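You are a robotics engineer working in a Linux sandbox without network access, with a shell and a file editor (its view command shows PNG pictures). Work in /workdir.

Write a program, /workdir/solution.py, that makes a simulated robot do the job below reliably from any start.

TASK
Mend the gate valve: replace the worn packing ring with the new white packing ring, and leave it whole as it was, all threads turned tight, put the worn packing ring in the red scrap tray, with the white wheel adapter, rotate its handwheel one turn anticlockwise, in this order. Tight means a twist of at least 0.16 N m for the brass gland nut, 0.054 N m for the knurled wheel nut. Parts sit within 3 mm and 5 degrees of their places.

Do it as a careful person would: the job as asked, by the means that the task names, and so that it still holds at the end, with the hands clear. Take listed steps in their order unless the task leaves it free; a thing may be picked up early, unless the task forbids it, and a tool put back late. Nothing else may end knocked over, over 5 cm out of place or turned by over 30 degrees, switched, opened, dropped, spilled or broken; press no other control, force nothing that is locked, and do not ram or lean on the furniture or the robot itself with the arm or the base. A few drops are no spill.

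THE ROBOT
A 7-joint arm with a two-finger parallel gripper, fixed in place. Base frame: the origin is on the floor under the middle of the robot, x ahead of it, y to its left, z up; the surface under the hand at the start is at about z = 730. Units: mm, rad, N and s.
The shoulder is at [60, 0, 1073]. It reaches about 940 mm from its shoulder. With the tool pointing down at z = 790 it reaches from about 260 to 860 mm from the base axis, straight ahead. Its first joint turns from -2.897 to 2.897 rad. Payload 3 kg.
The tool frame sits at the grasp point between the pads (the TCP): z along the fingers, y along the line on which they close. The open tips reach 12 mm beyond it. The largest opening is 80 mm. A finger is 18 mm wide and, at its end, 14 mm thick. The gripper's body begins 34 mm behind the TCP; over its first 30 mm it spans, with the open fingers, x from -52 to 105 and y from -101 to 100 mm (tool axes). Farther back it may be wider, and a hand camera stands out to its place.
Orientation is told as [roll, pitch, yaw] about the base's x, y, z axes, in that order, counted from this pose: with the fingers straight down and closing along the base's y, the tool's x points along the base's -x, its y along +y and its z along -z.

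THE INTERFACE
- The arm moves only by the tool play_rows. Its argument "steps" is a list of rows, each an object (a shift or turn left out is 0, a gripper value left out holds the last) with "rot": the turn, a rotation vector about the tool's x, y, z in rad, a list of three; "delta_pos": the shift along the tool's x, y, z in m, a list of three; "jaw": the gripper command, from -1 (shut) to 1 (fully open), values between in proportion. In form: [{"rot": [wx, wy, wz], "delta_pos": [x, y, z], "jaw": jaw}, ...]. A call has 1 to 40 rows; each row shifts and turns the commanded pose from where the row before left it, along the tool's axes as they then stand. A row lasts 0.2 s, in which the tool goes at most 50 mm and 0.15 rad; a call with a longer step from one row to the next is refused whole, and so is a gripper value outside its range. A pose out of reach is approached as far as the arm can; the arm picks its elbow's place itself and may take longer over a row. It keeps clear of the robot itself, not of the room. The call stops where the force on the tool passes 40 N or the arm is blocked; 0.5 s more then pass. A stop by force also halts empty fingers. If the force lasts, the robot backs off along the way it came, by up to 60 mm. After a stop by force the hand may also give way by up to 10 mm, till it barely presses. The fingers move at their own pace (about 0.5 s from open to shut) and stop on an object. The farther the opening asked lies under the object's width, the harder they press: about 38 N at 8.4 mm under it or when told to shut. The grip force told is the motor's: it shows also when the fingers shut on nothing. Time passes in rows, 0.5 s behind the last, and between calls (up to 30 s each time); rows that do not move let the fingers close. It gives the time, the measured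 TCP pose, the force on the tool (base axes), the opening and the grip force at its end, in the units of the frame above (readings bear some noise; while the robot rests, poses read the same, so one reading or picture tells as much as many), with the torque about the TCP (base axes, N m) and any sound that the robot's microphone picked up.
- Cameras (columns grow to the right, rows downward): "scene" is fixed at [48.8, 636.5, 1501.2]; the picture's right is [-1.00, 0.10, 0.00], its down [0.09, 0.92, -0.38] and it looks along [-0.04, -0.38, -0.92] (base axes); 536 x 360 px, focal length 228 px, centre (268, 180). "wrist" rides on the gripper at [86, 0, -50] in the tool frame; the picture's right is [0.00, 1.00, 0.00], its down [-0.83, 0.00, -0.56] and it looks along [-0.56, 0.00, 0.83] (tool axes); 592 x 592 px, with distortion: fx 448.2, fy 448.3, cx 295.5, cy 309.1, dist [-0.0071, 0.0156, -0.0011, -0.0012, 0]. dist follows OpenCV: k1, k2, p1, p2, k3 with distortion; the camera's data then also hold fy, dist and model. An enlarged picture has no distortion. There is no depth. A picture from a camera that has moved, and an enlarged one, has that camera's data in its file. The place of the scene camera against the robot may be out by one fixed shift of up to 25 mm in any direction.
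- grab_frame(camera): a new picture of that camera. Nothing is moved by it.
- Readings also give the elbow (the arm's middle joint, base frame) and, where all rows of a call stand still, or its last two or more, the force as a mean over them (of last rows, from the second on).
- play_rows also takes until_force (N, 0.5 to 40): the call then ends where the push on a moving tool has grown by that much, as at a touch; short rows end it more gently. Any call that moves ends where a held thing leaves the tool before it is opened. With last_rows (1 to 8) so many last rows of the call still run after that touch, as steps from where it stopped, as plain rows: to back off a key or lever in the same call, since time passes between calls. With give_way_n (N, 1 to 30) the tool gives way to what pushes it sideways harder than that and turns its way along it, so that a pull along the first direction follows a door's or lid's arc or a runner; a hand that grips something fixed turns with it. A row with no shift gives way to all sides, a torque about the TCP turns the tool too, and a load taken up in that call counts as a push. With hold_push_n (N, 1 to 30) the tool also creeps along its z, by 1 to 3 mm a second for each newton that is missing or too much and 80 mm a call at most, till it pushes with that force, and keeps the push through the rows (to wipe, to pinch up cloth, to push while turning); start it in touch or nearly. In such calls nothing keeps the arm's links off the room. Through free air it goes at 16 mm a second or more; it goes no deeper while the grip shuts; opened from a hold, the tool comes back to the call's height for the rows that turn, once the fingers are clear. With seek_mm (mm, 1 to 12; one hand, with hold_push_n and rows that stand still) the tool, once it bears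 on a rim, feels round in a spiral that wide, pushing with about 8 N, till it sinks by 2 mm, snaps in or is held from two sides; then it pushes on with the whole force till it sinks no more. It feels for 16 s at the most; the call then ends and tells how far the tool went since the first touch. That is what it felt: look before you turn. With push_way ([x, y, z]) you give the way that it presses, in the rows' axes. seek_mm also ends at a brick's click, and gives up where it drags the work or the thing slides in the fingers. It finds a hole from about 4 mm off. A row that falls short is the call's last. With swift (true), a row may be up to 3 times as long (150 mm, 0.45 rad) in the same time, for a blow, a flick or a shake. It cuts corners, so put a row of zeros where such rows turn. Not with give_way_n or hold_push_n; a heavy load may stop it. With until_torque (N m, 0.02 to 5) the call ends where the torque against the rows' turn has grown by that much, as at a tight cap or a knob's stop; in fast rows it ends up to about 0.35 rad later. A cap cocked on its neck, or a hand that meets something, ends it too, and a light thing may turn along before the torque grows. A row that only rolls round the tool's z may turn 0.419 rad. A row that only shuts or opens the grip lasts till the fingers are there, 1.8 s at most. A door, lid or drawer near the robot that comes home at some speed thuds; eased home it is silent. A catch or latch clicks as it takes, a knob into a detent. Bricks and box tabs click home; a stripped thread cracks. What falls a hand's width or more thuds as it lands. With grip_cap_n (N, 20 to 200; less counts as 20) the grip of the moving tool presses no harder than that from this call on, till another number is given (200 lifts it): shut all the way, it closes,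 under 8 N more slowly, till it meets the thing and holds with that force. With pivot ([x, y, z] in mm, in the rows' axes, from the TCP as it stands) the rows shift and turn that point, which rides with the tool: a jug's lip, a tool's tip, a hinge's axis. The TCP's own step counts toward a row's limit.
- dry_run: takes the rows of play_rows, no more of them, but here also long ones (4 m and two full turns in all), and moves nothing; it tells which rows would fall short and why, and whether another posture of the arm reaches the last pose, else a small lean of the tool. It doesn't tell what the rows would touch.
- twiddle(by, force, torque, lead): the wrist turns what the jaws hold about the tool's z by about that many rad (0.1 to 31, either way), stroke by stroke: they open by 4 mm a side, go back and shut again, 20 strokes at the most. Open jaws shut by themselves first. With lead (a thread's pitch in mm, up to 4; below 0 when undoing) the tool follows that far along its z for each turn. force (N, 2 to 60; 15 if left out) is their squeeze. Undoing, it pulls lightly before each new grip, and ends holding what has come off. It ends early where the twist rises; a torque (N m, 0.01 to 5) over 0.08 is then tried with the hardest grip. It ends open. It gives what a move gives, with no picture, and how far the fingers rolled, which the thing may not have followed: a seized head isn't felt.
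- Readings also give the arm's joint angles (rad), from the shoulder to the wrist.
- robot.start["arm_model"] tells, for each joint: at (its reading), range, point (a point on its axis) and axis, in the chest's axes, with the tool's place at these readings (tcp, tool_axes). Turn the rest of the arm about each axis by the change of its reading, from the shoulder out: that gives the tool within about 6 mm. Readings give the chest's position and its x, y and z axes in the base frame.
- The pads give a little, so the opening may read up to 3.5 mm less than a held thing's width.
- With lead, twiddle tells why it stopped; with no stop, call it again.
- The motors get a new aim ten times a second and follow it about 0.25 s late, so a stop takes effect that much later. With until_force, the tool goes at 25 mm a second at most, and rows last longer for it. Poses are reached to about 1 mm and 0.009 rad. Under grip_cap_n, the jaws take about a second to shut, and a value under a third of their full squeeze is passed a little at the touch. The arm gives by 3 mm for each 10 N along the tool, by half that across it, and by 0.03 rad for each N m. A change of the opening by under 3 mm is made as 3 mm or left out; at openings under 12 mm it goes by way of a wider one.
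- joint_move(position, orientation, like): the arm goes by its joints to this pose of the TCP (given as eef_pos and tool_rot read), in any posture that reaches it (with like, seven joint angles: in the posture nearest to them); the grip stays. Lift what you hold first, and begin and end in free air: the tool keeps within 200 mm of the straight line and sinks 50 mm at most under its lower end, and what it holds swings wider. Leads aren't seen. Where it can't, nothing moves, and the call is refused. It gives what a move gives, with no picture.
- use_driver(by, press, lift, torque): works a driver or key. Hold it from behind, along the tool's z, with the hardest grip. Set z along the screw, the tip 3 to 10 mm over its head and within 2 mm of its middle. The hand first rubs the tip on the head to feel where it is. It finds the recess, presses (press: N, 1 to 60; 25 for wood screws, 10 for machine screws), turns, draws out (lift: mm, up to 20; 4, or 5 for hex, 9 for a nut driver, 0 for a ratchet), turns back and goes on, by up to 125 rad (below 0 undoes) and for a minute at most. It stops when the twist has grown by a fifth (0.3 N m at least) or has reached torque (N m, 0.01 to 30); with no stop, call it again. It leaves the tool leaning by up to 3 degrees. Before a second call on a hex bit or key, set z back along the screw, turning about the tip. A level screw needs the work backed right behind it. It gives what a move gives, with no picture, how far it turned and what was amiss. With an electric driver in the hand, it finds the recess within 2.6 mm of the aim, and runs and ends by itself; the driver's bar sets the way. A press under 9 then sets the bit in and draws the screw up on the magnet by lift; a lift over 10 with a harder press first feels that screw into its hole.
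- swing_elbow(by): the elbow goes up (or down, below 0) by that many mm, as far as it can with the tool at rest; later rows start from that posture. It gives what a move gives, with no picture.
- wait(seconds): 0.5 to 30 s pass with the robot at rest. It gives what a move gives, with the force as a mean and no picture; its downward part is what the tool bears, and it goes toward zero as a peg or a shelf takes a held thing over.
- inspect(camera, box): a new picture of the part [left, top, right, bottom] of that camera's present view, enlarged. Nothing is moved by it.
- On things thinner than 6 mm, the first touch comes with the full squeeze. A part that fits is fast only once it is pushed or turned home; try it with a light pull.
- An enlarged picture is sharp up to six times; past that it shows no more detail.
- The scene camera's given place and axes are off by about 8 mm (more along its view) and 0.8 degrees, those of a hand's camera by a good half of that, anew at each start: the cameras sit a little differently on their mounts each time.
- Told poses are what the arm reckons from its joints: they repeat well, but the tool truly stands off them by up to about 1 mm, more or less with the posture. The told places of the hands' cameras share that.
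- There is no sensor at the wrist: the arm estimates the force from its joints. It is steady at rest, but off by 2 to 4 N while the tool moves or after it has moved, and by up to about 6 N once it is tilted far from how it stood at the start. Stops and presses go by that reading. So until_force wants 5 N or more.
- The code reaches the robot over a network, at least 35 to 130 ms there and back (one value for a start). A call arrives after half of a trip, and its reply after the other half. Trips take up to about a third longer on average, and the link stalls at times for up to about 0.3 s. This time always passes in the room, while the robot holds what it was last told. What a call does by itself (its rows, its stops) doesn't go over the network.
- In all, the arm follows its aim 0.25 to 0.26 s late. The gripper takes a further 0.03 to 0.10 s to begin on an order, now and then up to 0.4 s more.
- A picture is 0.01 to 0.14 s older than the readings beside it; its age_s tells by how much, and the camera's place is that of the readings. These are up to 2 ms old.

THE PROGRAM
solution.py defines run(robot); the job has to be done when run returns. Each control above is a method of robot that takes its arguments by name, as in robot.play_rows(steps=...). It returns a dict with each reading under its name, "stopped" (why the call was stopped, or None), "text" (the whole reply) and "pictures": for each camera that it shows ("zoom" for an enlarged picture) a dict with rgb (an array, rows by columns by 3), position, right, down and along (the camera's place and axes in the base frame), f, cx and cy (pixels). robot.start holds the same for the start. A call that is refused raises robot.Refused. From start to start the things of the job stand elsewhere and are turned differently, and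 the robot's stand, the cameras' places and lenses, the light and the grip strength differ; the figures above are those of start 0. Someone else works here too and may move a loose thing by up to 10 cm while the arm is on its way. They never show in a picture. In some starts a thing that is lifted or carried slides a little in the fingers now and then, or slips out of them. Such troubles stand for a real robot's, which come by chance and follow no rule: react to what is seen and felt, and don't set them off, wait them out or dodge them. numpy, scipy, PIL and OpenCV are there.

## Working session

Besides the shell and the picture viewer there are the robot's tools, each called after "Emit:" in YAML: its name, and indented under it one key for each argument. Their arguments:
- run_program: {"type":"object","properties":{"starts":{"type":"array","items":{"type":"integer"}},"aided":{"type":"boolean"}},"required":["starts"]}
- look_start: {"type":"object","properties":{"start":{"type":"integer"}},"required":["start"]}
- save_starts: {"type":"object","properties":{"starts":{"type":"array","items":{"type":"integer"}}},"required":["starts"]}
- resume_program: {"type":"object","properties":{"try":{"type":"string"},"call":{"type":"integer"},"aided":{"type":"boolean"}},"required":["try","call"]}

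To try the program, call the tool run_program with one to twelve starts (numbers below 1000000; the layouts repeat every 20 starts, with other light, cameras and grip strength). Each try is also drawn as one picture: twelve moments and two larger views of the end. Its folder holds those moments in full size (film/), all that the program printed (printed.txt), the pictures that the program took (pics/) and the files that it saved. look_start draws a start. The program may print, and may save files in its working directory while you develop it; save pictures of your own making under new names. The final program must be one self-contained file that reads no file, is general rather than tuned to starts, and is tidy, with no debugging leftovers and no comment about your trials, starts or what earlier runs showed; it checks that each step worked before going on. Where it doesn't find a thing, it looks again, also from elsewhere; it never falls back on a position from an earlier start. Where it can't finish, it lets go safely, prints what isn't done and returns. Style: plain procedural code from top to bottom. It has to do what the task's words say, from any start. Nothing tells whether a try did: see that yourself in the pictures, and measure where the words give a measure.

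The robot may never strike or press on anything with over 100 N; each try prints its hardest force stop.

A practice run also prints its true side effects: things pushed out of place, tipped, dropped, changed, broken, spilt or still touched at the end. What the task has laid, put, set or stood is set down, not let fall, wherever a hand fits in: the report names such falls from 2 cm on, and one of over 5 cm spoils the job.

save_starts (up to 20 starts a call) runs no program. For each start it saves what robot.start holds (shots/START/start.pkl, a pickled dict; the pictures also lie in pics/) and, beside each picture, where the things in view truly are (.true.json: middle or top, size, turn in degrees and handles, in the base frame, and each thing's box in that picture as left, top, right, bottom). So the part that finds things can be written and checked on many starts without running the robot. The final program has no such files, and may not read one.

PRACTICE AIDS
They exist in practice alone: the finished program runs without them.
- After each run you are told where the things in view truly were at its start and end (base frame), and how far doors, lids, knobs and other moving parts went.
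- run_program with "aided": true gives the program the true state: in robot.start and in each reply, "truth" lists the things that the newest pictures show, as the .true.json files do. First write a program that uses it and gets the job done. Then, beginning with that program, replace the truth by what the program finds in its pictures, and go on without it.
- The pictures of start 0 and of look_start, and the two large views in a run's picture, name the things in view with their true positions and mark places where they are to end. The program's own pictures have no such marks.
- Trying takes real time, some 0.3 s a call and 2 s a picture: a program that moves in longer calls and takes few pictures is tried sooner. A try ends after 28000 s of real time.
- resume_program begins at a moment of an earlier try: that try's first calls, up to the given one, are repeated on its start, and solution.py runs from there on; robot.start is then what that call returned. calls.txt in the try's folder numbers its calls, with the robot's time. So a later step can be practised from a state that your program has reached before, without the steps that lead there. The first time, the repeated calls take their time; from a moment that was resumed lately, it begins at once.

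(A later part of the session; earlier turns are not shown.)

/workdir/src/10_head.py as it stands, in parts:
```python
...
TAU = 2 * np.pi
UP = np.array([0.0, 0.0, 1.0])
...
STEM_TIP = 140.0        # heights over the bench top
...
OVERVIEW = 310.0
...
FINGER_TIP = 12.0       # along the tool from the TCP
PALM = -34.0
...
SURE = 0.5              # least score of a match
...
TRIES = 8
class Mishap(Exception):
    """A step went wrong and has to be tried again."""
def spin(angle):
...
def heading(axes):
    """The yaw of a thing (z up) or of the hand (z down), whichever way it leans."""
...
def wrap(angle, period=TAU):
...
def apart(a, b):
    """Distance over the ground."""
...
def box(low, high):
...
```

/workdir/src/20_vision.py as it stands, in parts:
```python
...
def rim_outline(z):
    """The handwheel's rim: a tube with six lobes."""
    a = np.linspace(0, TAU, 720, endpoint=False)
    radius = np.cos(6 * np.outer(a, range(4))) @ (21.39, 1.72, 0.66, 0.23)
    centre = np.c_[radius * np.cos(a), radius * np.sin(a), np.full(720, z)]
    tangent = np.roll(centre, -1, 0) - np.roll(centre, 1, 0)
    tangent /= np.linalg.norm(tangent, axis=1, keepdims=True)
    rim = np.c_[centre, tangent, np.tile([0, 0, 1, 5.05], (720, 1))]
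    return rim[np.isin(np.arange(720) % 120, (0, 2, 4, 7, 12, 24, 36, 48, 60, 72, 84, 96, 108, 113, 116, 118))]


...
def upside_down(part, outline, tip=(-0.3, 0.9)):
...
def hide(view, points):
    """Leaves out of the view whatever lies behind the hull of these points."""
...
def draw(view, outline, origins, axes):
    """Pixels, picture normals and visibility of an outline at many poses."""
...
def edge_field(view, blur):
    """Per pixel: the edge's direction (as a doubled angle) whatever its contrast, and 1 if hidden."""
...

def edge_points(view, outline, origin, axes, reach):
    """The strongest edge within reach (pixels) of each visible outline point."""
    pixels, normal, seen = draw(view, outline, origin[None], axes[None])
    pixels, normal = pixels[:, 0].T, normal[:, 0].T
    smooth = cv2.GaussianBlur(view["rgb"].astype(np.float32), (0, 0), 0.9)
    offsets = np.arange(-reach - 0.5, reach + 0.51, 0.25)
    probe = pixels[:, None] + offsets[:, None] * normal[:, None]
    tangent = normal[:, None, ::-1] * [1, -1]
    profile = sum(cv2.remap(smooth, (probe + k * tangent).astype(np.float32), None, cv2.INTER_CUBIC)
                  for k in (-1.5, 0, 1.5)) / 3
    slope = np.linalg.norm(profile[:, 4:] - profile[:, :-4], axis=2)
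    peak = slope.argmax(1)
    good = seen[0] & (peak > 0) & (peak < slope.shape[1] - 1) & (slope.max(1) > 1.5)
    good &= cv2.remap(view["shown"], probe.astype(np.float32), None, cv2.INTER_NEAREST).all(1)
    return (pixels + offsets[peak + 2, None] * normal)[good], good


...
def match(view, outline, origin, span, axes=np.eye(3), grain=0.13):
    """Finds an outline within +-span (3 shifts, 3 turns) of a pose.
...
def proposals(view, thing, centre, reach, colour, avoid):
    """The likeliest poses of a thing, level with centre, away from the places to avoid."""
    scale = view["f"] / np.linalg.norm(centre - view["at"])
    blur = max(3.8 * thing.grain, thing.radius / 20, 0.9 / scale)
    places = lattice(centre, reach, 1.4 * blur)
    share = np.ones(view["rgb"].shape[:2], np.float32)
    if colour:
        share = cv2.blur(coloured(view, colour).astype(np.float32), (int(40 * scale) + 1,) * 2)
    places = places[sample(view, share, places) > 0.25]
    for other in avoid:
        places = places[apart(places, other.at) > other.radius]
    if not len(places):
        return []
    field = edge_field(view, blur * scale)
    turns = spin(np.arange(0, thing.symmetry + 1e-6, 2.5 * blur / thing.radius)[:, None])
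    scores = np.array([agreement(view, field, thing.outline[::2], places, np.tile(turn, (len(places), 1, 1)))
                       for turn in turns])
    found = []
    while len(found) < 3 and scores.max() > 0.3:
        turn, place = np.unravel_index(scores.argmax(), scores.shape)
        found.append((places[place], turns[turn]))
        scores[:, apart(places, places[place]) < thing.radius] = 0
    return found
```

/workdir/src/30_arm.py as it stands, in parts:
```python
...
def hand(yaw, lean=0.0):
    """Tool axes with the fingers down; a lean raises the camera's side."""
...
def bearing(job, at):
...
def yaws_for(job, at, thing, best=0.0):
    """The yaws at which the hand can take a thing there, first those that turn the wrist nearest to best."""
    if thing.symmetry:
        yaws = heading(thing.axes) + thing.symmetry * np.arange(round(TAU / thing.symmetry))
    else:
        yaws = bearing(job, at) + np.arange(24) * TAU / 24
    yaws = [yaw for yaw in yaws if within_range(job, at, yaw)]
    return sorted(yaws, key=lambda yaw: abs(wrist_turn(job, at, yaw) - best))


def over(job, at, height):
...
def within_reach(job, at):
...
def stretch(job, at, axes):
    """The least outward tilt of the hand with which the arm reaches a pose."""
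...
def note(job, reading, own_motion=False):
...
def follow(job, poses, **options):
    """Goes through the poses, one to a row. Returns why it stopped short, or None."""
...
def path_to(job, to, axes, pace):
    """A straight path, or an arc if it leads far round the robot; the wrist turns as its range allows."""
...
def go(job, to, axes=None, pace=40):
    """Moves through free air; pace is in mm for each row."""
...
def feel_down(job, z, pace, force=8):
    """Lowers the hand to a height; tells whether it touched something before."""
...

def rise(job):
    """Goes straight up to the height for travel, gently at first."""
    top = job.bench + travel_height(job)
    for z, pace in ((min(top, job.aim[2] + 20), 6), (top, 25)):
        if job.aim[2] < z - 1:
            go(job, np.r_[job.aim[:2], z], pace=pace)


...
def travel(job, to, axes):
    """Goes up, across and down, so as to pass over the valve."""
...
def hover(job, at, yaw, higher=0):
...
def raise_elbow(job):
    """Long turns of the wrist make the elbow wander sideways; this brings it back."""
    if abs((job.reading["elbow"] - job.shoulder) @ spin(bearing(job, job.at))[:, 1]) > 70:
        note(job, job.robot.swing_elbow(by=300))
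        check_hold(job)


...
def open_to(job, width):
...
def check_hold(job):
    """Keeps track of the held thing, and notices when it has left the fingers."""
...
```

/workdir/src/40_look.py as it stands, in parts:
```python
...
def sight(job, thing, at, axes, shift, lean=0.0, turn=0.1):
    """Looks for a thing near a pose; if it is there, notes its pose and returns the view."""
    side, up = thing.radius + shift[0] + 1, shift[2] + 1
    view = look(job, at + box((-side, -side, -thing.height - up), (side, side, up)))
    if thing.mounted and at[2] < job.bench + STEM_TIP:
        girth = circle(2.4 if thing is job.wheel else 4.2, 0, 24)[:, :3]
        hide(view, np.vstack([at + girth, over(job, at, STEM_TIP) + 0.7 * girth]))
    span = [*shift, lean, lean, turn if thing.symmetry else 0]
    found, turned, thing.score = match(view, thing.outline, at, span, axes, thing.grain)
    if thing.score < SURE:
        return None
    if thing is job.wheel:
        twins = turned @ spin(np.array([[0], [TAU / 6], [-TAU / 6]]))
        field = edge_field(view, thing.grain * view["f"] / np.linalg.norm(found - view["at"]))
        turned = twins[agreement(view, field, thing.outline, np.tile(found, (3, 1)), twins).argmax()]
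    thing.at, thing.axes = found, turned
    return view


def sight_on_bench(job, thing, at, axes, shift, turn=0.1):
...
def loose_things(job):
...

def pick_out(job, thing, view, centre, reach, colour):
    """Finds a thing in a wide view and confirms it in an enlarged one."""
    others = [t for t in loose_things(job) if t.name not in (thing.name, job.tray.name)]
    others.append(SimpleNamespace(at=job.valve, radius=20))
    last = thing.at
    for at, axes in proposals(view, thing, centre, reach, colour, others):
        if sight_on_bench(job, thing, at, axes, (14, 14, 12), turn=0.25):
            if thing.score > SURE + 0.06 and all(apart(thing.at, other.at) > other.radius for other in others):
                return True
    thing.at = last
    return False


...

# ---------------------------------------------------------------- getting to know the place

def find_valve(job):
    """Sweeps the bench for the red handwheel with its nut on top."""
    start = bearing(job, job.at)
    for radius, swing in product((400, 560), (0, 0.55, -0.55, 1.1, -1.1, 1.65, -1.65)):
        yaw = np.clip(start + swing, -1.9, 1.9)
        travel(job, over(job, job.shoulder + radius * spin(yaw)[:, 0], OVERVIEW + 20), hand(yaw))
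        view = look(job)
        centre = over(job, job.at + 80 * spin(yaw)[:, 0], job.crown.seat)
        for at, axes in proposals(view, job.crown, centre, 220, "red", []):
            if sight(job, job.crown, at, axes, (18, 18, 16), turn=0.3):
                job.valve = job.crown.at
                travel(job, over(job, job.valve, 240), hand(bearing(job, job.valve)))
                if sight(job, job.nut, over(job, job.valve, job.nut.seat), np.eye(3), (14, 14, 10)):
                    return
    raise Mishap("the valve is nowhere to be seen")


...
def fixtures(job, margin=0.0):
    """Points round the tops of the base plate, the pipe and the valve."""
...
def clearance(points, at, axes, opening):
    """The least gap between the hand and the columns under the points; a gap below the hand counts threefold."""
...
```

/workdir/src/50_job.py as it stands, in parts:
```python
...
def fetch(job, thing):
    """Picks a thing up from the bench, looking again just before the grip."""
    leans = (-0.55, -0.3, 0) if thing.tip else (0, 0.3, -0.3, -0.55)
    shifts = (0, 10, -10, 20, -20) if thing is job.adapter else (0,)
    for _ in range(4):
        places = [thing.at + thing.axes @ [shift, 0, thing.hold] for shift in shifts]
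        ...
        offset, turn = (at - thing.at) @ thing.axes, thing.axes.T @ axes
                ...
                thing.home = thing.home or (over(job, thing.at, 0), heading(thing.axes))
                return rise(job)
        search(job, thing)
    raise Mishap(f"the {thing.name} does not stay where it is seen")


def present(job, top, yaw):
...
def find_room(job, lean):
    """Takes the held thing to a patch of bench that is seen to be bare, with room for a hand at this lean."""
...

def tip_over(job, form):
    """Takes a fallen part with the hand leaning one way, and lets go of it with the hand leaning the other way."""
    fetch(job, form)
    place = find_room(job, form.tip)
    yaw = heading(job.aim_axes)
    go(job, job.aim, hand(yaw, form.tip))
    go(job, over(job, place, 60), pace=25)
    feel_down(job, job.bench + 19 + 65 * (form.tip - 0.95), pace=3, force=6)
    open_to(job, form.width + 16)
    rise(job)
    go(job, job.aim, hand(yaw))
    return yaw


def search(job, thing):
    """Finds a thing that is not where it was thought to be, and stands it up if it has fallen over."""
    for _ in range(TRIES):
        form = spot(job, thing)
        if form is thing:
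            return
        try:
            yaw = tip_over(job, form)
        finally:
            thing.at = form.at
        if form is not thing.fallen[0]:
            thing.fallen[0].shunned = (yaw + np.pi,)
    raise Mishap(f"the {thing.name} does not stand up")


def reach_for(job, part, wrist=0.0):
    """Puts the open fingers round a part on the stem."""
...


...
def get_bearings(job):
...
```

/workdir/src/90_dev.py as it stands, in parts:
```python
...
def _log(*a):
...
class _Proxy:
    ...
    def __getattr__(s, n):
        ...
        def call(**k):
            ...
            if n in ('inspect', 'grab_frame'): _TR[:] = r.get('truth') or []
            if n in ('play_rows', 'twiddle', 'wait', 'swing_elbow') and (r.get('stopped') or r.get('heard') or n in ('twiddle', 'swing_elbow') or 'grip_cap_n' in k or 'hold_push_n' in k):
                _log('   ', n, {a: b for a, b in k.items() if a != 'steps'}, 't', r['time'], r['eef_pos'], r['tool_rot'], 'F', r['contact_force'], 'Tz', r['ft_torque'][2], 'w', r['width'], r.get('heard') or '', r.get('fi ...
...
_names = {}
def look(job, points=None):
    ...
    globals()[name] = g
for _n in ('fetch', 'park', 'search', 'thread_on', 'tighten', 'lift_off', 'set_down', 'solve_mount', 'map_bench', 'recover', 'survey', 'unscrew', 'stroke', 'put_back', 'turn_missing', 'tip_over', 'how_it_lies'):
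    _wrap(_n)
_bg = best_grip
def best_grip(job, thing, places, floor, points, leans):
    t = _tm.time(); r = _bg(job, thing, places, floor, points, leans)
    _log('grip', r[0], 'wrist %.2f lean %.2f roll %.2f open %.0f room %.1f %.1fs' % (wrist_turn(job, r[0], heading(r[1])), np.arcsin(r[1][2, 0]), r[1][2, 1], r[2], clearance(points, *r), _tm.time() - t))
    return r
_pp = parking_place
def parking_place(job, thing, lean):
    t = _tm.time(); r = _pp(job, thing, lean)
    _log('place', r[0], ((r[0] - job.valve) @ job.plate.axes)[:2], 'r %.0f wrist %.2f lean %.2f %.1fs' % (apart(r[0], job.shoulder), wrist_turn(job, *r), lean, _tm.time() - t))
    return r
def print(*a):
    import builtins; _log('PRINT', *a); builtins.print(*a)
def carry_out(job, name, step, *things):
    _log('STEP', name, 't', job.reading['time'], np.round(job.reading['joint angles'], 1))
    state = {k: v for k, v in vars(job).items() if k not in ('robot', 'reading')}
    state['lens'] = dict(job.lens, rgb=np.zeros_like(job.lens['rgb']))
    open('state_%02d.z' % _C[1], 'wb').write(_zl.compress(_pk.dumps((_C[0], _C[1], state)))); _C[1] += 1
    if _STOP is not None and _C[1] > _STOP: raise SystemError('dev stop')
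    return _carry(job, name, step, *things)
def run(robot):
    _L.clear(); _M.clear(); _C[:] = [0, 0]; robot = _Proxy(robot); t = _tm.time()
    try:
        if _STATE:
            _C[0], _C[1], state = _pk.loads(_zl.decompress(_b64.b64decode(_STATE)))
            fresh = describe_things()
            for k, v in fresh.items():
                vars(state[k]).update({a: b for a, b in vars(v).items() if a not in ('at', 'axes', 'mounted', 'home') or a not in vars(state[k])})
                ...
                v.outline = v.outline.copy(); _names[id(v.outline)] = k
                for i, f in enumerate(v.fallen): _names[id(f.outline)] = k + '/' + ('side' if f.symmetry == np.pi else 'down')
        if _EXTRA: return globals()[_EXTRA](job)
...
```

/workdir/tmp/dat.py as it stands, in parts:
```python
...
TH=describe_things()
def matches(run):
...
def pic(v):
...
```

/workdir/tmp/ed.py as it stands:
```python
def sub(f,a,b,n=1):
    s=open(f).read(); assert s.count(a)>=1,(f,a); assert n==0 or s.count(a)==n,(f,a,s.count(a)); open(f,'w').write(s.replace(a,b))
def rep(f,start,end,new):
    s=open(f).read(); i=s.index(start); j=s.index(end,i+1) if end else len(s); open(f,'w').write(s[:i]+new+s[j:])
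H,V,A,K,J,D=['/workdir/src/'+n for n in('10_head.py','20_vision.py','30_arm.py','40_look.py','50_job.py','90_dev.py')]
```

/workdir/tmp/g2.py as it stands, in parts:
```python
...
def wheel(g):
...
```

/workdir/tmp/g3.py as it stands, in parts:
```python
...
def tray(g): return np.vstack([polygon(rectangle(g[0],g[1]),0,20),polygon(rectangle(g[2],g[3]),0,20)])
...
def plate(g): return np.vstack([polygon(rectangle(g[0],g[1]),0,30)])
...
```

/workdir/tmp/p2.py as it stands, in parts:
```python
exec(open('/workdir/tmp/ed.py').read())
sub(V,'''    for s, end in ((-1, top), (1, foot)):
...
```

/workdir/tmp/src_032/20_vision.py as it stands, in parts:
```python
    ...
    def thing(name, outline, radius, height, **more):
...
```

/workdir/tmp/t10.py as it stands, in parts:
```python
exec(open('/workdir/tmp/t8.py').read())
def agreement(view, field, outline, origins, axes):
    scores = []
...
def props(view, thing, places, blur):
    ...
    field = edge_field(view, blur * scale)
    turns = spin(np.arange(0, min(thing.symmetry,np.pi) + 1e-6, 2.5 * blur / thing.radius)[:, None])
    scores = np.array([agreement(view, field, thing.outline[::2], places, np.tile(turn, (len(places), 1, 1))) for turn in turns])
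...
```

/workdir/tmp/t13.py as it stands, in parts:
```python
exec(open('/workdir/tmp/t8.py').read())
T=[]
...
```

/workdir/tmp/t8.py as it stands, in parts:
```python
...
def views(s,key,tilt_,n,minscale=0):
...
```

View /workdir/tmp/a.png

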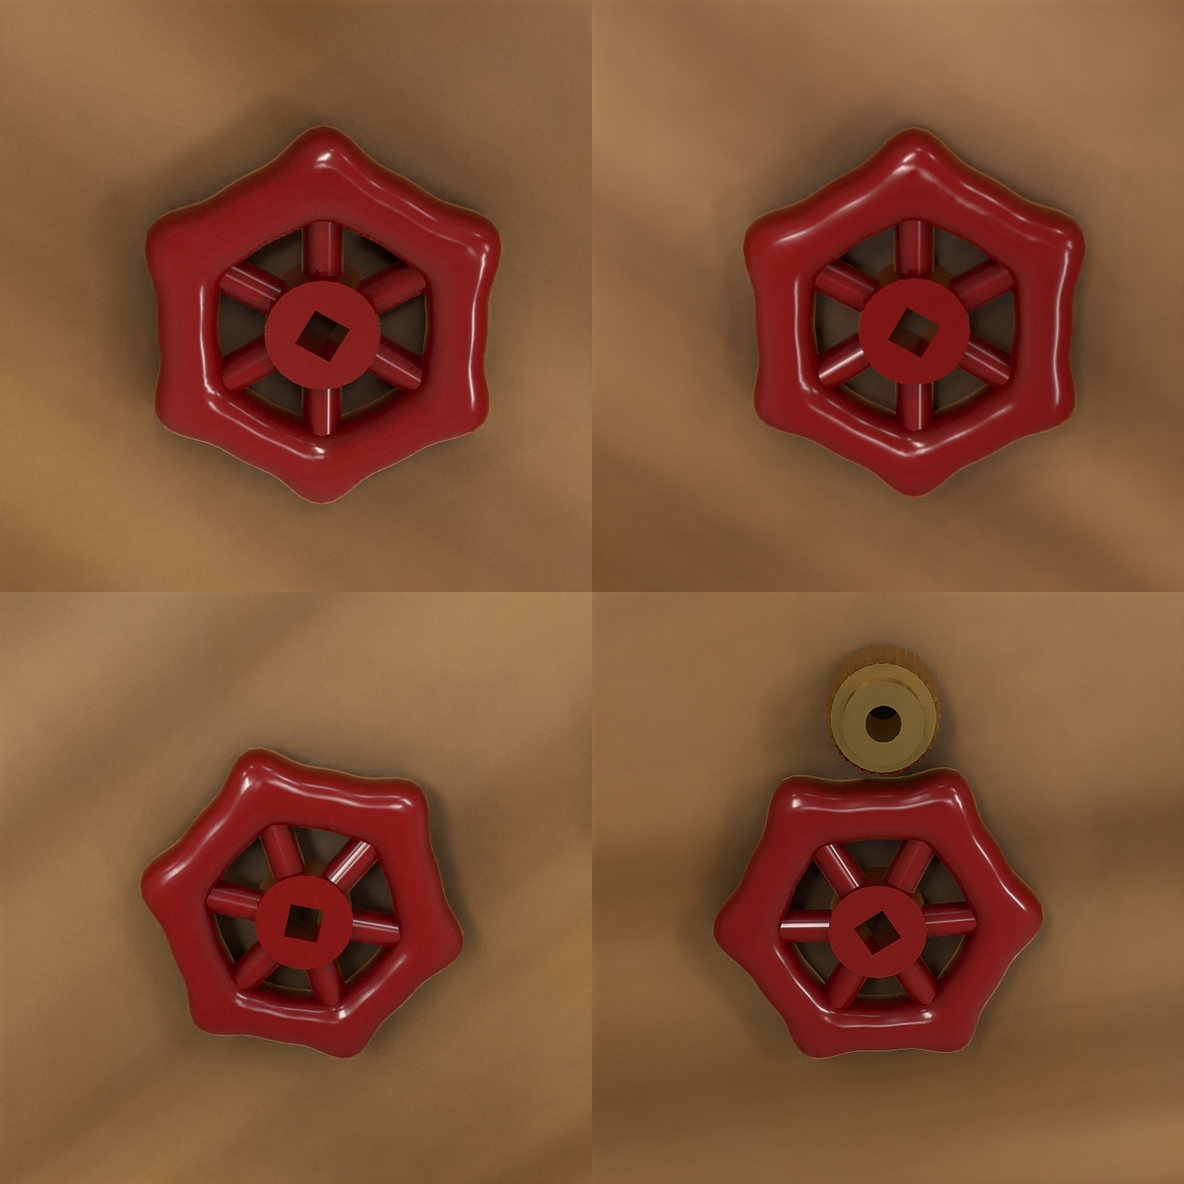

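```bash
cd /workdir && cat > tmp/t12.py <<'E'
exec(open('/workdir/tmp/t8.py').read())
th=TH['wheel']; forms=(th,*th.fallen)
for runs in (['032_start%d'%s for s in (21,29,31,32,33,34,35,37,38,39)],['033_start%d'%s for s in (1,2,14,17,18)]):
  for s in runs:
    done=set()
    for m in matches(s):
        v=m[1]; t=[x for x in v['truth'] if 'handwheel' in x['name'] and 'centre' in x]
        if m[0].split('/')[0]!='wheel' or not t or v['held'] or t[0]['centre'][2]>740 or not 890<v['tcp'][2]<950 or apart(m[2],t[0]['centre'])>12: continue
        tl=t[0]['tilt']; key=(tl,int(t[0]['centre'][0]))
        if (key in done and tl==0) or (s[2]=='3' and tl==0): continue
        done.add(key); v=pic(v); fl=np.r_[t[0]['centre'][:2],730.]; out=[]
        for f in forms:
            r=match(v,f.outline,fl+UP*f.height,[6,6,5,0,0,f.symmetry/2],np.eye(3),f.grain)
            twins = r[1] @ spin(np.array([[0], [TAU / 6], [-TAU / 6]]))
            for g in (.3,.15):
                field = edge_field(v, max(.9,g * v["f"] / np.linalg.norm(r[0] - v["at"])))
                out.append(agreement(v, field, f.outline, np.tile(r[0], (3, 1)), twins).max())
        print(s,v['call'],'tilt',tl,np.array(out[:2]),np.array(out[:2])-out[2:])
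E
python3 tmp/t12.py
```

```text
032_start21 466 tilt 0 [0.88 0.86] [0.05 0.09]
032_start31 729 tilt 0 [0.88 0.86] [0.06 0.1 ]
032_start32 514 tilt 0 [0.88 0.84] [0.06 0.11]
032_start33 486 tilt 0 [0.89 0.86] [0.06 0.1 ]
032_start34 503 tilt 0 [0.92 0.9 ] [0.05 0.08]
032_start35 498 tilt 0 [0.91 0.87] [0.09 0.13]
032_start37 556 tilt 0 [0.9  0.88] [0.08 0.12]
032_start38 496 tilt 0 [0.88 0.86] [0.06 0.1 ]
032_start38 521 tilt 0 [0.89 0.87] [0.05 0.1 ]
032_start38 550 tilt 0 [0.87 0.83] [0.03 0.06]
032_start39 476 tilt 0 [0.91 0.86] [0.07 0.13]
033_start1 516 tilt 180 [0.83 0.73] [-0.05 -0.11]
033_start1 517 tilt 180 [0.83 0.73] [-0.05 -0.11]
033_start1 520 tilt 180 [0.84 0.74] [-0.04 -0.1 ]
033_start2 357 tilt 180 [0.86 0.79] [ 0.   -0.03]
033_start2 358 tilt 180 [0.86 0.81] [ 0.01 -0.01]
```

```bash
cd /workdir && cat > tmp/p3.py <<'E'
exec(open('/workdir/tmp/ed.py').read())
rep(V,'def agreement','def edge_points','''def agreement(view, field, outline, origins, axes, centred=False):
    """How well the edges run along the outline at each pose; if centred, mere stripes score nothing."""
    scores = []
    for i in range(0, len(origins), 4000):
        (u, v), (nx, ny), seen = draw(view, outline, origins[i:i + 4000], axes[i:i + 4000])
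        e = cv2.remap(field, u.astype(np.float32), v.astype(np.float32), cv2.INTER_LINEAR, borderValue=(0, 0, 1))
        ways = np.array([nx * nx - ny * ny, 2 * nx * ny]) * seen
        if centred:
            ways -= seen * ways.sum(2, keepdims=True) / (seen.sum(1, keepdims=True) + 1)
        count = np.maximum((seen * (1 - e[..., 2])).sum(1), 0.75 * seen.sum(1))
        scores.append((e[..., 0] * ways[0] + e[..., 1] * ways[1]).sum(1) / (count + 1))
    return np.concatenate(scores)


''')
sub(V,"blur = max(3.8 * thing.grain, thing.radius / 20, 0.9 / scale)","blur = max((2.8 if thing.tip else 3.8) * thing.grain, thing.radius / 20, 0.9 / scale)")
sub(V,'''    turns = spin(np.arange(0, thing.symmetry + 1e-6, 2.5 * blur / thing.radius)[:, None])
    scores = np.array([agreement(view, field, thing.outline[::2], places, np.tile(turn, (len(places), 1, 1)))
                       for turn in turns])
    found = []
    while len(found) < 3 and scores.max() > 0.3:''','''    turns = spin(np.arange(0, thing.symmetry + 1e-6, 3 * blur / thing.radius)[:, None])
    sparse = thing.outline[::max(2, len(thing.outline) // 100)]
    scores = np.array([agreement(view, field, sparse, places, np.tile(turn, (len(places), 1, 1)), centred=True)
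                       for turn in turns])
    found = []
    while len(found) < 4 and scores.max() > 0.28:''')
sub(V,"3 * blur / thing.radius","2.5 * blur / thing.radius")

sub(A,'''        yaws = heading(thing.axes) + thing.symmetry * np.arange(round(TAU / thing.symmetry))''','''        yaws = heading(thing.axes) + np.arange(0, TAU - 0.1, min(thing.symmetry, TAU / 2))''')
sub(A,'''    if abs((job.reading["elbow"] - job.shoulder) @ spin(bearing(job, job.at))[:, 1]) > 70:
        note(job, job.robot.swing_elbow(by=300))
        check_hold(job)
''','''    aside = (job.reading["elbow"] - job.shoulder) @ spin(bearing(job, job.at))[:, 1]
    if abs(aside) > 70 and job.at[2] > job.bench + STEM_TIP:
        note(job, job.robot.swing_elbow(by=300))
        check_hold(job)


def unwind(job):
    """Brings a twisted arm back into its usual posture, high over the bench."""
    follow(job, path_to(job, over(job, job.aim, OVERVIEW + 40), job.aim_axes, 25))
    at = within_reach(job, over(job, job.at, OVERVIEW + 40))
    yaw = float(bearing(job, at))
    reading = job.robot.joint_move(position=at.tolist(), orientation=[0, 0, yaw], like=[yaw, 0, 0, 2.2, 0, 0.9, 0])
    note(job, reading, own_motion=True)
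    check_hold(job)
''')

sub(K,'''    if thing is job.wheel:
        twins = turned @ spin(np.array([[0], [TAU / 6], [-TAU / 6]]))
        field = edge_field(view, thing.grain * view["f"] / np.linalg.norm(found - view["at"]))
        turned = twins[agreement(view, field, thing.outline, np.tile(found, (3, 1)), twins).argmax()]
''','''    if thing.name == job.wheel.name:
        twins = turned @ spin(np.array([[0], [TAU / 6], [-TAU / 6]]))
        field = edge_field(view, max(0.9, 0.6 * thing.grain * view["f"] / np.linalg.norm(found - view["at"])))
        scores = agreement(view, field, thing.outline, np.tile(found, (3, 1)), twins)
        turned, thing.score = twins[scores.argmax()], scores.max()
''')
rep(K,'def pick_out','# ---------------------------------------------------------------- getting','''def overlook(job, points=None):
    """A view without the open fingers."""
    view = look(job, points)
    for side in (1, -1):
        hide(view, job.at + box((-14, 35 * side, PALM - 30), (14, 80 * side, 15)) @ job.axes.T)
    return view


def could_lie(job, thing):
    """Whether the thing, as it was seen, is clear of the pipe and not sunk into the base plate."""
    along, across, _ = abs((thing.at - job.valve) @ job.plate.axes)
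    return along > 205 or across > 45 or across > 18 and thing.at[2] - thing.height > job.bench + 5


def pick_out(job, thing, view, centre, reach, colour):
    """Finds a thing in a wide view and confirms it in an enlarged one."""
    others = [t for t in loose_things(job) if t.name not in (thing.name, job.tray.name)]
    others.append(SimpleNamespace(at=job.valve, radius=20))
    last = thing.at
    for at, axes in proposals(view, thing, centre, reach, colour, others):
        if sight_on_bench(job, thing, at, axes, (14, 14, 12), turn=0.6 if thing.tip else 0.25):
            alone = all(apart(thing.at, other.at) > other.radius for other in others)
            if alone and could_lie(job, thing) and thing.score > SURE + 0.06 * (not thing.tip):
                return True
    thing.at = last
    return False


def how_it_lies(job, thing, seen):
    """Of a thing and its fallen forms, the one that best fits a close view of where one of them was seen."""
    forms = (thing, *thing.fallen)
    floor, axes = seen.at - UP * seen.height, seen.axes
    hover(job, floor, yaws_for(job, floor, seen)[0])
    for form in forms:
        turn = 0.3 if form.symmetry == seen.symmetry < TAU else form.symmetry / 2
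        sight_on_bench(job, form, floor + UP * form.height, axes, (6, 6, 5), turn)
    best = max(forms, key=lambda form: form.score)
    return best if best.score > SURE + 0.12 and could_lie(job, best) else None


def spot(job, thing):
    """Looks for a thing round its last known place, then over the whole bench; returns it as it lies."""
    last = thing.at
    open_to(job, 80)
    places = [job.valve + job.plate.axes @ [along, across, 0]
              for along, across in product(range(-400, 401, 200), (-90, 120))]
    places.sort(key=lambda place: apart(place, last))
    for centre, turn in [(last, 0.0), (last, 1.5), *product(places, [0.0]), *product(places, [1.5])]:
        yaw = bearing(job, centre) + turn
        station = within_reach(job, over(job, centre - 45 * spin(yaw)[:, 0], OVERVIEW - 15))
        reach = 105 + thing.radius
        travel(job, station, hand(yaw))
        view = overlook(job, over(job, centre, thing.height) + box((-reach, -reach, 0), (reach, reach, 0)))
        for pipe in fixtures(job)[1:3]:
            hide(view, np.vstack([pipe, pipe - UP * 32]))
        for form in (thing, *thing.fallen):
            travel(job, station, hand(yaw))
            if pick_out(job, form, view, over(job, centre, form.height + 6), reach + 30, form.colour):
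                found = how_it_lies(job, thing, form) if thing.fallen else thing
                if found:
                    thing.at, thing.mounted = found.at, False
                    return found
    thing.at = last
    raise Mishap(f"the {thing.name} is nowhere to be seen")


''')
sub(K,'''        view = look(job)
        for side in (1, -1):
            hide(view, job.at + box((-14, 35 * side, PALM - 30), (14, 80 * side, 15)) @ job.axes.T)
        views.append(view)''','''        view = overlook(job)
        views.append(view)''')
rep(K,'def best_grip','def parking_place','''def best_grip(job, thing, places, floor, points, leans):
    """The place, axes and opening of the hand that leave it room, with the first of the leans if they can."""
    options = []
    for place, lean, spare in product(places, leans, (20, 10)):
        for yaw in yaws_for(job, place, thing):
            axes = stretch(job, place, hand(yaw, lean)) @ hand(yaw, lean)
            outward = axes[:, 2] @ spin(bearing(job, place))[:, 0]
            if outward > max(0.01, (apart(place, job.shoulder) - 330) / 400):
                continue
            tips = box((-9, 0, FINGER_TIP), (9, 0, FINGER_TIP)) @ axes[2]
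            at = np.r_[place[:2], max(place[2], floor + 1.3 - tips.min())] - 5 * bool(thing.tip) * spin(yaw)[:, 0]
            room = clearance(points, at, axes, thing.width + spare)
            off = np.arcsin(axes[2, 0]) - leans[0]
            awkward = 150 * abs(axes[2, 1]) + 40 * abs(off) + 260 * max(0, -off - 0.01) + (20 - spare)
            awkward += 200 * sum(abs(wrap(yaw - other)) < 0.3 for other in thing.shunned)
            awkward += 100 * (thing.symmetry == TAU and abs(wrap(yaw - heading(thing.axes))) > 1)
            merit = min(room, 18) - 100 * np.clip(3 - room, 0, 6) - awkward
            if room > -7:
                options.append((round(merit, 1), at, axes, thing.width + spare))
    if not options:
        raise Mishap(f"there is no room for the hand at the {thing.name}")
    return max(options, key=lambda option: option[0])[1:]


''')
sub(J,"leans = (-0.55, -0.3, 0) if thing.tip else (0, 0.3, -0.3, -0.55)","leans = (thing.tip[0], -0.15, 0) if thing.tip else (0, 0.3, -0.3, -0.55)")
rep(J,'def tip_over','def reach_for','''def tip_over(job, form):
    """Takes a fallen part with the hand leaning one way, and sets it down with the hand leaning the other way."""
    fetch(job, form)
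    lean = form.tip[1]
    place = find_room(job, lean)
    yaw = heading(job.aim_axes)
    go(job, job.aim, hand(yaw, lean))
    go(job, over(job, place, 60), pace=25)
    feel_down(job, job.bench + 15 + 67 * (lean - 0.9), pace=2, force=6)
    open_to(job, form.width + 16)
    rise(job)
    go(job, job.aim, hand(yaw))


def search(job, thing):
    """Finds a thing that is not where it was thought to be, and stands it up if it has fallen over."""
    for _ in range(TRIES):
        form = spot(job, thing)
        if form is thing:
            return
        try:
            tip_over(job, form)
        finally:
            thing.at = form.at
    raise Mishap(f"the {thing.name} does not stand up")


''')
sub(J,'''            rise(job)
            if job.held is job.adapter and attempt == 0:''','''            if attempt == 2 or np.abs(job.reading["joint angles"])[[2, 4]].max() > 1.5:
                unwind(job)
            rise(job)
            if job.held is job.adapter and attempt == 0:''')
sub(D,"k + '/' + ('side' if f.symmetry == np.pi else 'down')","k + '/' + ('side' if f.symmetry >= np.pi else 'down')")
sub(D,"'tip_over', 'how_it_lies'","'tip_over', 'how_it_lies', 'unwind'")
sub(D,"if n in ('play_rows', 'twiddle', 'wait', 'swing_elbow') and (r.get('stopped') or r.get('heard') or n in ('twiddle', 'swing_elbow')","if n in ('play_rows', 'twiddle', 'wait', 'swing_elbow', 'joint_move') and (r.get('stopped') or r.get('heard') or n in ('twiddle', 'swing_elbow', 'joint_move')")
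sub(D,'''def print(*a):''','''_rc = recover
def recover(job):
    _log('joints', np.round(job.reading['joint angles'], 2), job.at, job.reading['tool_rot'], job.reading['text'][-200:].replace('\\n', ' ') if 'short' in job.reading['text'] else ''); _rc(job)
def print(*a):''')
E
python3 tmp/p3.py && grep -n "fetch\|search(" src/*.py | head -30
```

```text
src/50_job.py:14:def fetch(job, thing):
src/50_job.py:37:        search(job, thing)
src/50_job.py:102:    fetch(job, form)
src/50_job.py:114:def search(job, thing):
src/50_job.py:174:        search(job, thing)
src/50_job.py:175:    fetch(job, thing)
src/50_job.py:243:        return search(job, part)
src/50_job.py:280:        search(job, tray)
src/50_job.py:281:    fetch(job, ring)
src/90_dev.py:43:for _n in ('fetch', 'park', 'search', 'thread_on', 'tighten', 'lift_off', 'set_down', 'solve_mount', 'map_bench', 'recover', 'survey', 'unscrew', 'stroke', 'put_back', 'turn_missing', 'tip_over', 'how_it_lies', 'unwind'):
```

```bash
cd /workdir && cat > tmp/p4.py <<'E'
exec(open('/workdir/tmp/ed.py').read())
sub(J,'''                return rise(job)
        search(job, thing)
''','''                return rise(job)
        if thing.tip:
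            break
        search(job, thing)
''')
E
python3 tmp/p4.py; cat > tmp/e5.py <<'E'

def state(job, part):
    hover(job, part.at, bearing(job, part.at)); look(job)
    k = [n for n, v in vars(job).items() if v is part][0]
    t = [x.get('tilt') for x in _TR if _KEY[k] in x['name'] and 'centre' in x]
    return k, t and t[0]
_tip = tip_over; _N = [0]
def tip_over(job, form):
    _N[0] += 1; return _tip(job, form)
def extra(job):
    get_bearings(job)
    seed = int(job.robot.start['pictures']['wrist']['rgb'].sum()); rng = np.random.default_rng(seed)
    out = []
    for part in (job.nut, job.wheel, job.gland, job.collar, job.worn):
        if not _carry(job, 'off', take_off, part): return
        try:
            for _ in range(2):
                up = upside_down(part, part.outline, (-.55, 1.35) if part is job.wheel else (-.3, .9) if part.lead else (-.55, 1.0)); up.at, up.axes, up.squeeze = part.at, part.axes, part.squeeze
                _names[id(up.outline)] = _names[id(part.outline)]
                tip_over(job, up); part.at = up.at
                if part.lead or part is job.wheel or state(job, part)[1] == 90: break
                spot(job, part)
            if part.lead and rng.random() < .5:
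                form = spot(job, part)
                if form is part.fallen[0]:
                    form.shunned = (heading(form.axes),)
                    tip_over(job, form); part.at = form.at
        except (Mishap, job.robot.Refused) as e:
            print('SETUP', str(e)[:70]); recover(job)
        before = state(job, part); _N[0] = 0; t = job.reading['time']
        _log('STEP right', part.name)
        _carry(job, 'right', search, part)
        print(*before, '->', state(job, part)[1], 'tips', _N[0], '%.0f s' % (job.reading['time'] - t))
    unwind(job); print(np.round(job.reading['joint angles'], 1), job.at)
E
echo "TRIES = 3" > tmp/patch_tries.py; sed -i 's/    for _ in range(TRIES):\n        form = spot//' src/50_job.py; cat > tmp/patch_tries.py <<'E'
def _carry(job, name, step, *things):
    for _ in range(2):
        try:
            step(job, *things); return True
        except (Mishap, job.robot.Refused) as mishap:
            print(f"Trouble '{name}': {str(mishap)[:70]}."); recover(job)
    return name != 'off'
E
python3 tmp/build.py --extra tmp/e5.py --patch tmp/patch_tries.py
```

```text
1581 lines
```

Emit:
run_program:
  starts: [1,2,9,14,17,18]
  aided: true

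```text
start 1: the program ran to its end; ended at 1445 s after 926 calls; force stops 0; side effects: none; picture: runs/034_start1/film.png
truly, at the start (base frame, mm): white packing ring middle [465.0, 350.0, 748.0], turned -90.0 degrees; brass gland nut middle [445.0, 80.0, 824.0], turned -90.0 degrees; red practice handwheel middle [445.0, 80.0, 855.0], turned -90.0 degrees; knurled wheel nut middle [445.0, 80.0, 866.0], turned -90.0 degrees; red scrap tray top [576.0, 210.0, 734.0], turned 145.0 degrees; white wheel adapter middle [545.0, 11.0, 760.0], turned 108.0 degrees; brass valve stem middle [445.0, 80.0, 839.0], turned to -0.0 degrees (shut 0.0, open 1440.0); red scrap tray middle [576.0, 210.0, 743.0], turned 145.0 degrees
truly, at the end (base frame, mm): red practice handwheel middle [519.0, -209.0, 756.0], turned 89.0 degrees; worn packing ring middle [401.0, -327.0, 734.0], turned -111.0 degrees; red scrap tray top [576.0, 210.0, 734.0], turned 145.0 degrees; white wheel adapter middle [545.0, 11.0, 760.0], turned 108.0 degrees; yellow ring carton middle [465.0, -510.0, 739.0], turned -10.0 degrees
truly, parts that move: brass valve stem turns from 0 (shut) to 1440 (open) degrees: -0 at the start, -0 to -0 on the way, 0 at the end; blue kit box inner wall turns from 90 (shut) to 0 (open) degrees: 0 at the start, 0 to 0 on the way, 0 at the end; blue kit box front wall turns from 90 (shut) to 0 (open) degrees: -0 at the start, -0 to -0 on the way, -0 at the end; blue kit box right front ear turns from 90 (shut) to 0 (open) degrees: 0 at the start, 0 to 0 on the way, 0 at the end; blue kit box wall top turns from 90 (shut) to 0 (open) degrees: 0 at the start, 0 to 0 on the way, 0 at the end; blue kit box left front ear turns from 90 (shut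) to 0 (open) degrees: 0 at the start, 0 to 0 on the way, 0 at the end; blue kit box right side turns from 90 (shut) to 0 (open) degrees: 0 at the start, 0 to 0 on the way, 0 at the end
SETUP the wheel nut does not stay where it is seen
nut 0 -> 0 tips 0 9 s
Trouble 'right': the handwheel is nowhere to be seen.
Trouble 'right': the handwheel is nowhere to be seen.
wheel 90 -> 90 tips 0 132 s
Trouble 'right': the arm fell short of its aim (out of reach).
gland 180 -> 0 tips 4 506 s
collar 90 -> 0 tips 1 68 s
worn 90 -> 0 tips 1 68 s
[-0.8 -0.2 -0.   2.3 -0.   1.1  0. ] [ 401.6 -325.1 1079.2]

start 2: the program ran to its end; ended at 1010 s after 743 calls; force stops 0; side effects: none; picture: runs/034_start2/film.png
truly, at the start (base frame, mm): white packing ring middle [187.0, 753.0, 748.0], turned -45.0 degrees; brass gland nut middle [364.0, 548.0, 824.0], turned -45.0 degrees; red practice handwheel middle [364.0, 548.0, 855.0], turned -45.0 degrees; knurled wheel nut middle [364.0, 548.0, 866.0], turned -45.0 degrees; red scrap tray top [155.0, 586.0, 734.0], turned 147.0 degrees; white wheel adapter middle [597.0, 516.0, 760.0], turned 27.0 degrees; brass valve stem middle [364.0, 548.0, 839.0], turned to -0.0 degrees (shut 0.0, open 1440.0)
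truly, at the end (base frame, mm): white packing ring middle [187.0, 753.0, 748.0], turned -45.0 degrees; brass gland ring middle [373.0, 391.0, 733.0], turned -126.0 degrees; brass gland nut middle [617.0, 193.0, 743.0], turned -12.0 degrees; red practice handwheel middle [604.0, 365.0, 735.0], turned 157.0 degrees; knurled wheel nut middle [488.0, 262.0, 737.0], turned 92.0 degrees; worn packing ring middle [419.0, 341.0, 734.0], turned -89.0 degrees; red scrap tray top [155.0, 586.0, 734.0], turned 147.0 degrees; white wheel adapter middle [597.0, 516.0, 760.0], turned 27.0 degrees; brass valve stem middle [364.0, 548.0, 839.0], turned to 0.0 degrees (shut 0.0, open 1440.0)
truly, parts that move: brass valve stem turns from 0 (shut) to 1440 (open) degrees: -0 at the start, -0 to -0 on the way, 0 at the end; blue kit box inner wall turns from 90 (shut) to 0 (open) degrees: 0 at the start, 0 to 0 on the way, 0 at the end; blue kit box wall top turns from 90 (shut) to 0 (open) degrees: 0 at the start, 0 to 0 on the way, 0 at the end; blue kit box right front ear turns from 90 (shut) to 0 (open) degrees: 0 at the start, 0 to 0 on the way, 0 at the end; blue kit box front wall turns from 90 (shut) to 0 (open) degrees: -0 at the start, -0 to -0 on the way, -0 at the end; blue kit box left front ear turns from 90 (shut) to 0 (open) degrees: 0 at the start, 0 to 0 on the way, 0 at the end
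nut 0 -> 0 tips 0 7 s
wheel 180 -> 0 tips 1 47 s
gland 90 -> 0 tips 1 81 s
collar 90 -> 0 tips 1 70 s
worn 90 -> 0 tips 1 68 s
[ 0.7 -0.2  0.   2.2  0.   1.1 -0. ] [ 416.7  339.  1080.3]

start 9: the program ran to its end; ended at 2113 s after 1222 calls; force stops 1, the hardest at 40 N; side effects: none; picture: runs/034_start9/film.png
truly, at the start (base frame, mm): white packing ring middle [187.0, 541.0, 748.0], turned -45.0 degrees; brass gland nut middle [364.0, 336.0, 824.0], turned -45.0 degrees; red practice handwheel middle [364.0, 336.0, 855.0], turned -45.0 degrees; knurled wheel nut middle [364.0, 336.0, 866.0], turned -45.0 degrees; red scrap tray top [341.0, 548.0, 734.0], turned 3.0 degrees; white wheel adapter middle [607.0, 139.0, 760.0], turned 6.0 degrees; red scrap tray middle [341.0, 548.0, 743.0], turned 3.0 degrees
truly, at the end (base frame, mm): brass gland nut middle [239.0, 307.0, 743.0], turned -81.0 degrees; red practice handwheel middle [570.0, 1.0, 746.0], turned 22.0 degrees; worn packing ring middle [372.0, 210.0, 737.0], turned -81.0 degrees; red scrap tray top [341.0, 548.0, 734.0], turned 3.0 degrees; white wheel adapter middle [607.0, 139.0, 760.0], turned 6.0 degrees; brass valve stem middle [364.0, 336.0, 839.0], turned to 0.1 degrees (shut 0.0, open 1440.0)
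truly, parts that move: brass valve stem turns from 0 (shut) to 1440 (open) degrees: -0 at the start, -0 to 0.1 on the way, 0.1 at the end; blue kit box inner wall turns from 90 (shut) to 0 (open) degrees: 0 at the start, 0 to 0 on the way, 0 at the end; blue kit box right front ear turns from 90 (shut) to 0 (open) degrees: 0 at the start, 0 to 0 on the way, 0 at the end; blue kit box wall top turns from 90 (shut) to 0 (open) degrees: 0 at the start, 0 to 0 on the way, 0 at the end; blue kit box front wall turns from 90 (shut) to 0 (open) degrees: -0 at the start, -0 to -0 on the way, -0 at the end; blue kit box left front ear turns from 90 (shut) to 0 (open) degrees: 0 at the start, 0 to 0 on the way, 0 at the end; blue kit box right side turns from 90 (shut) to 0 (open) degrees: 0 at the start, 0 to 0 on the way, 0 at the end; blue kit box left side turns from 90 (shut) to 0 (open) degrees: 0 at the start, 0 to 0 on the way, 0 at the end
Trouble 'right': the arm fell short of its aim (stopped in row 11: the force on the too.
nut 180 -> 90 tips 1 744 s
Trouble 'right': the handwheel is nowhere to be seen.
Trouble 'right': the arm fell short of its aim (out of reach).
wheel 157 -> 157 tips 0 152 s
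gland 90 -> 0 tips 1 98 s
collar 180 -> 180 tips 0 6 s
Trouble 'right': there is no room for the hand at the worn packing ring.
Trouble 'right': there is no room for the hand at the worn packing ring.
worn 90 -> 90 tips 2 31 s
[ 0.6 -0.5  0.   2.6  0.   1.1  0. ] [ 371.1  210.9 1080.9]

start 14: the program ran to its end; ended at 2427 s after 1367 calls; force stops 0; side effects: none; picture: runs/034_start14/film.png
truly, at the start (base frame, mm): white packing ring middle [187.0, 612.0, 748.0], turned -45.0 degrees; brass gland nut middle [364.0, 407.0, 824.0], turned -45.0 degrees; red practice handwheel middle [364.0, 407.0, 855.0], turned -45.0 degrees; knurled wheel nut middle [364.0, 407.0, 866.0], turned -45.0 degrees; red scrap tray top [342.0, 583.0, 734.0], turned -127.0 degrees; white wheel adapter middle [613.0, 257.0, 760.0], turned 145.0 degrees; brass valve stem middle [364.0, 407.0, 839.0], turned to -0.0 degrees (shut 0.0, open 1440.0); red scrap tray middle [342.0, 583.0, 743.0], turned -127.0 degrees; leaflet middle [554.0, 704.0, 863.0], turned -40.0 degrees
truly, at the end (base frame, mm): 
truly, parts that move: brass valve stem turns from 0 (shut) to 1440 (open) degrees: -0 at the start, -0 to -0 on the way, 0 at the end; blue kit box inner wall turns from 90 (shut) to 0 (open) degrees: 0 at the start, 0 to 0 on the way, 0 at the end; blue kit box wall top turns from 90 (shut) to 0 (open) degrees: 0 at the start, 0 to 0 on the way, 0 at the end; blue kit box right front ear turns from 90 (shut) to 0 (open) degrees: 0 at the start, 0 to 0 on the way, 0 at the end; blue kit box left front ear turns from 90 (shut) to 0 (open) degrees: 0 at the start, 0 to 0 on the way, 0 at the end; blue kit box front wall turns from 90 (shut) to 0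 (open) degrees: -0 at the start, -0 to -0 on the way, -0 at the end
SETUP the wheel nut is nowhere to be seen
Trouble 'right': the wheel nut is nowhere to be seen.
Trouble 'right': the wheel nut is nowhere to be seen.
nut 44 -> 44 tips 0 1043 s
Trouble 'right': the handwheel is nowhere to be seen.
Trouble 'right': the handwheel is nowhere to be seen.
wheel 90 -> 90 tips 0 124 s
SETUP the gland nut does not stay where it is seen
gland 0 -> 0 tips 0 14 s
collar 90 -> [] tips 1 64 s
worn 90 -> [] tips 1 65 s
[ 0.2  0.1 -0.   1.9 -0.   1.1 -0. ] [ 635.2   96.5 1080.6]

start 17: the program ran to its end; ended at 1851 s after 1237 calls; force stops 1, the hardest at 40 N; side effects: none; picture: runs/034_start17/film.png
truly, at the start (base frame, mm): white packing ring middle [152.0, 576.0, 748.0], turned -45.0 degrees; brass gland nut middle [329.0, 371.0, 824.0], turned -45.0 degrees; red practice handwheel middle [329.0, 371.0, 855.0], turned -45.0 degrees; knurled wheel nut middle [329.0, 371.0, 866.0], turned -45.0 degrees; red scrap tray top [376.0, 513.0, 734.0], turned -147.0 degrees; white wheel adapter middle [752.0, 231.0, 760.0], turned -163.0 degrees; red scrap tray middle [376.0, 513.0, 743.0], turned -147.0 degrees
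truly, at the end (base frame, mm): white packing ring middle [152.0, 576.0, 748.0], turned -45.0 degrees; brass gland nut middle [611.0, 113.0, 743.0], turned -20.0 degrees; red practice handwheel middle [507.0, 128.0, 756.0], turned -105.0 degrees; knurled wheel nut middle [494.0, 86.0, 739.0], turned -73.0 degrees; worn packing ring middle [547.0, 8.0, 734.0], turned 173.0 degrees; red scrap tray top [376.0, 513.0, 734.0], turned -147.0 degrees; white wheel adapter middle [752.0, 231.0, 760.0], turned -163.0 degrees; yellow ring carton middle [760.0, -32.0, 739.0], turned 35.0 degrees
truly, parts that move: brass valve stem turns from 0 (shut) to 1440 (open) degrees: -0 at the start, -0 to -0 on the way, 0 at the end; blue kit box inner wall turns from 90 (shut) to 0 (open) degrees: 0 at the start, 0 to 0 on the way, 0 at the end; blue kit box wall top turns from 90 (shut) to 0 (open) degrees: 0 at the start, 0 to 0 on the way, 0 at the end; blue kit box right front ear turns from 90 (shut) to 0 (open) degrees: 0 at the start, 0 to 0 on the way, 0 at the end; blue kit box front wall turns from 90 (shut) to 0 (open) degrees: -0 at the start, -0 to -0 on the way, -0 at the end; blue kit box left front ear turns from 90 (shut) to 0 (open) degrees: 0 at the start, 0 to 0 on the way, 0 at the end; blue kit box right side turns from 90 (shut) to 0 (open) degrees: 0 at the start, 0 to 0 on the way, 0 at the end
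SETUP the wheel nut does not stay where it is seen
Trouble 'right': the wheel nut slipped out of the fingers.
Trouble 'right': the wheel nut slipped out of the fingers.
nut 90 -> 90 tips 6 443 s
Trouble 'right': the handwheel is nowhere to be seen.
Trouble 'right': the handwheel is nowhere to be seen.
wheel 90 -> 90 tips 0 136 s
Trouble 'right': the gland nut slipped out of the fingers.
gland 180 -> 0 tips 5 329 s
SETUP the gland ring slipped out of the fingers
collar 0 -> 0 tips 0 9 s
SETUP the worn packing ring slipped out of the fingers
worn 90 -> 0 tips 1 138 s
[-0.  -0.2  0.   2.3  0.   1.1 -0. ] [ 547.1    8.6 1080.3]

start 18: the program ran to its end; ended at 982 s after 718 calls; force stops 0; side effects: none; picture: runs/034_start18/film.png
truly, at the start (base frame, mm): brass gland nut middle [223.0, 477.0, 824.0], turned -45.0 degrees; red practice handwheel middle [223.0, 477.0, 855.0], turned -45.0 degrees; knurled wheel nut middle [223.0, 477.0, 866.0], turned -45.0 degrees; red scrap tray top [262.0, 613.0, 734.0], turned 19.0 degrees; white wheel adapter middle [387.0, 505.0, 760.0], turned 88.0 degrees; brass valve stem middle [223.0, 477.0, 839.0], turned to -0.0 degrees (shut 0.0, open 1440.0); red scrap tray middle [262.0, 613.0, 743.0], turned 19.0 degrees; leaflet middle [466.0, 710.0, 863.0], turned -50.0 degrees
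truly, at the end (base frame, mm): brass gland ring middle [404.0, 360.0, 733.0], turned -101.0 degrees; brass gland nut middle [419.0, 288.0, 743.0], turned -109.0 degrees; red practice handwheel middle [382.0, 196.0, 735.0], turned -128.0 degrees; knurled wheel nut middle [153.0, 407.0, 737.0], turned 9.0 degrees; worn packing ring middle [534.0, 329.0, 734.0], turned 148.0 degrees; red scrap tray top [262.0, 613.0, 734.0], turned 19.0 degrees; white wheel adapter middle [387.0, 505.0, 760.0], turned 88.0 degrees; yellow ring carton middle [654.0, 74.0, 739.0], turned 35.0 degrees
truly, parts that move: brass valve stem turns from 0 (shut) to 1440 (open) degrees: -0 at the start, -0 to 0.7 on the way, 0.7 at the end; blue kit box inner wall turns from 90 (shut) to 0 (open) degrees: 0 at the start, 0 to 0 on the way, 0 at the end; blue kit box wall top turns from 90 (shut) to 0 (open) degrees: 0 at the start, 0 to 0 on the way, 0 at the end; blue kit box right front ear turns from 90 (shut) to 0 (open) degrees: 0 at the start, 0 to 0 on the way, 0 at the end
SETUP the arm fell short of its aim (out of reach)
While recovering: the hand met something while setting the wheel nut down.
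While recovering: the arm fell short of its aim (out of reach).
While recovering: it found no way there; nothing moved.
nut 0 -> 0 tips 0 8 s
wheel 180 -> 0 tips 1 51 s
gland 90 -> 0 tips 1 90 s
SETUP the gland ring slipped out of the fingers
Trouble 'right': the arm fell short of its aim (out of reach).
collar 0 -> 0 tips 0 92 s
worn 90 -> 0 tips 1 66 s
[ 0.7  0.1 -0.1  1.9  0.   1.1 -0. ] [ 535.2  330.8 1079.4]
```

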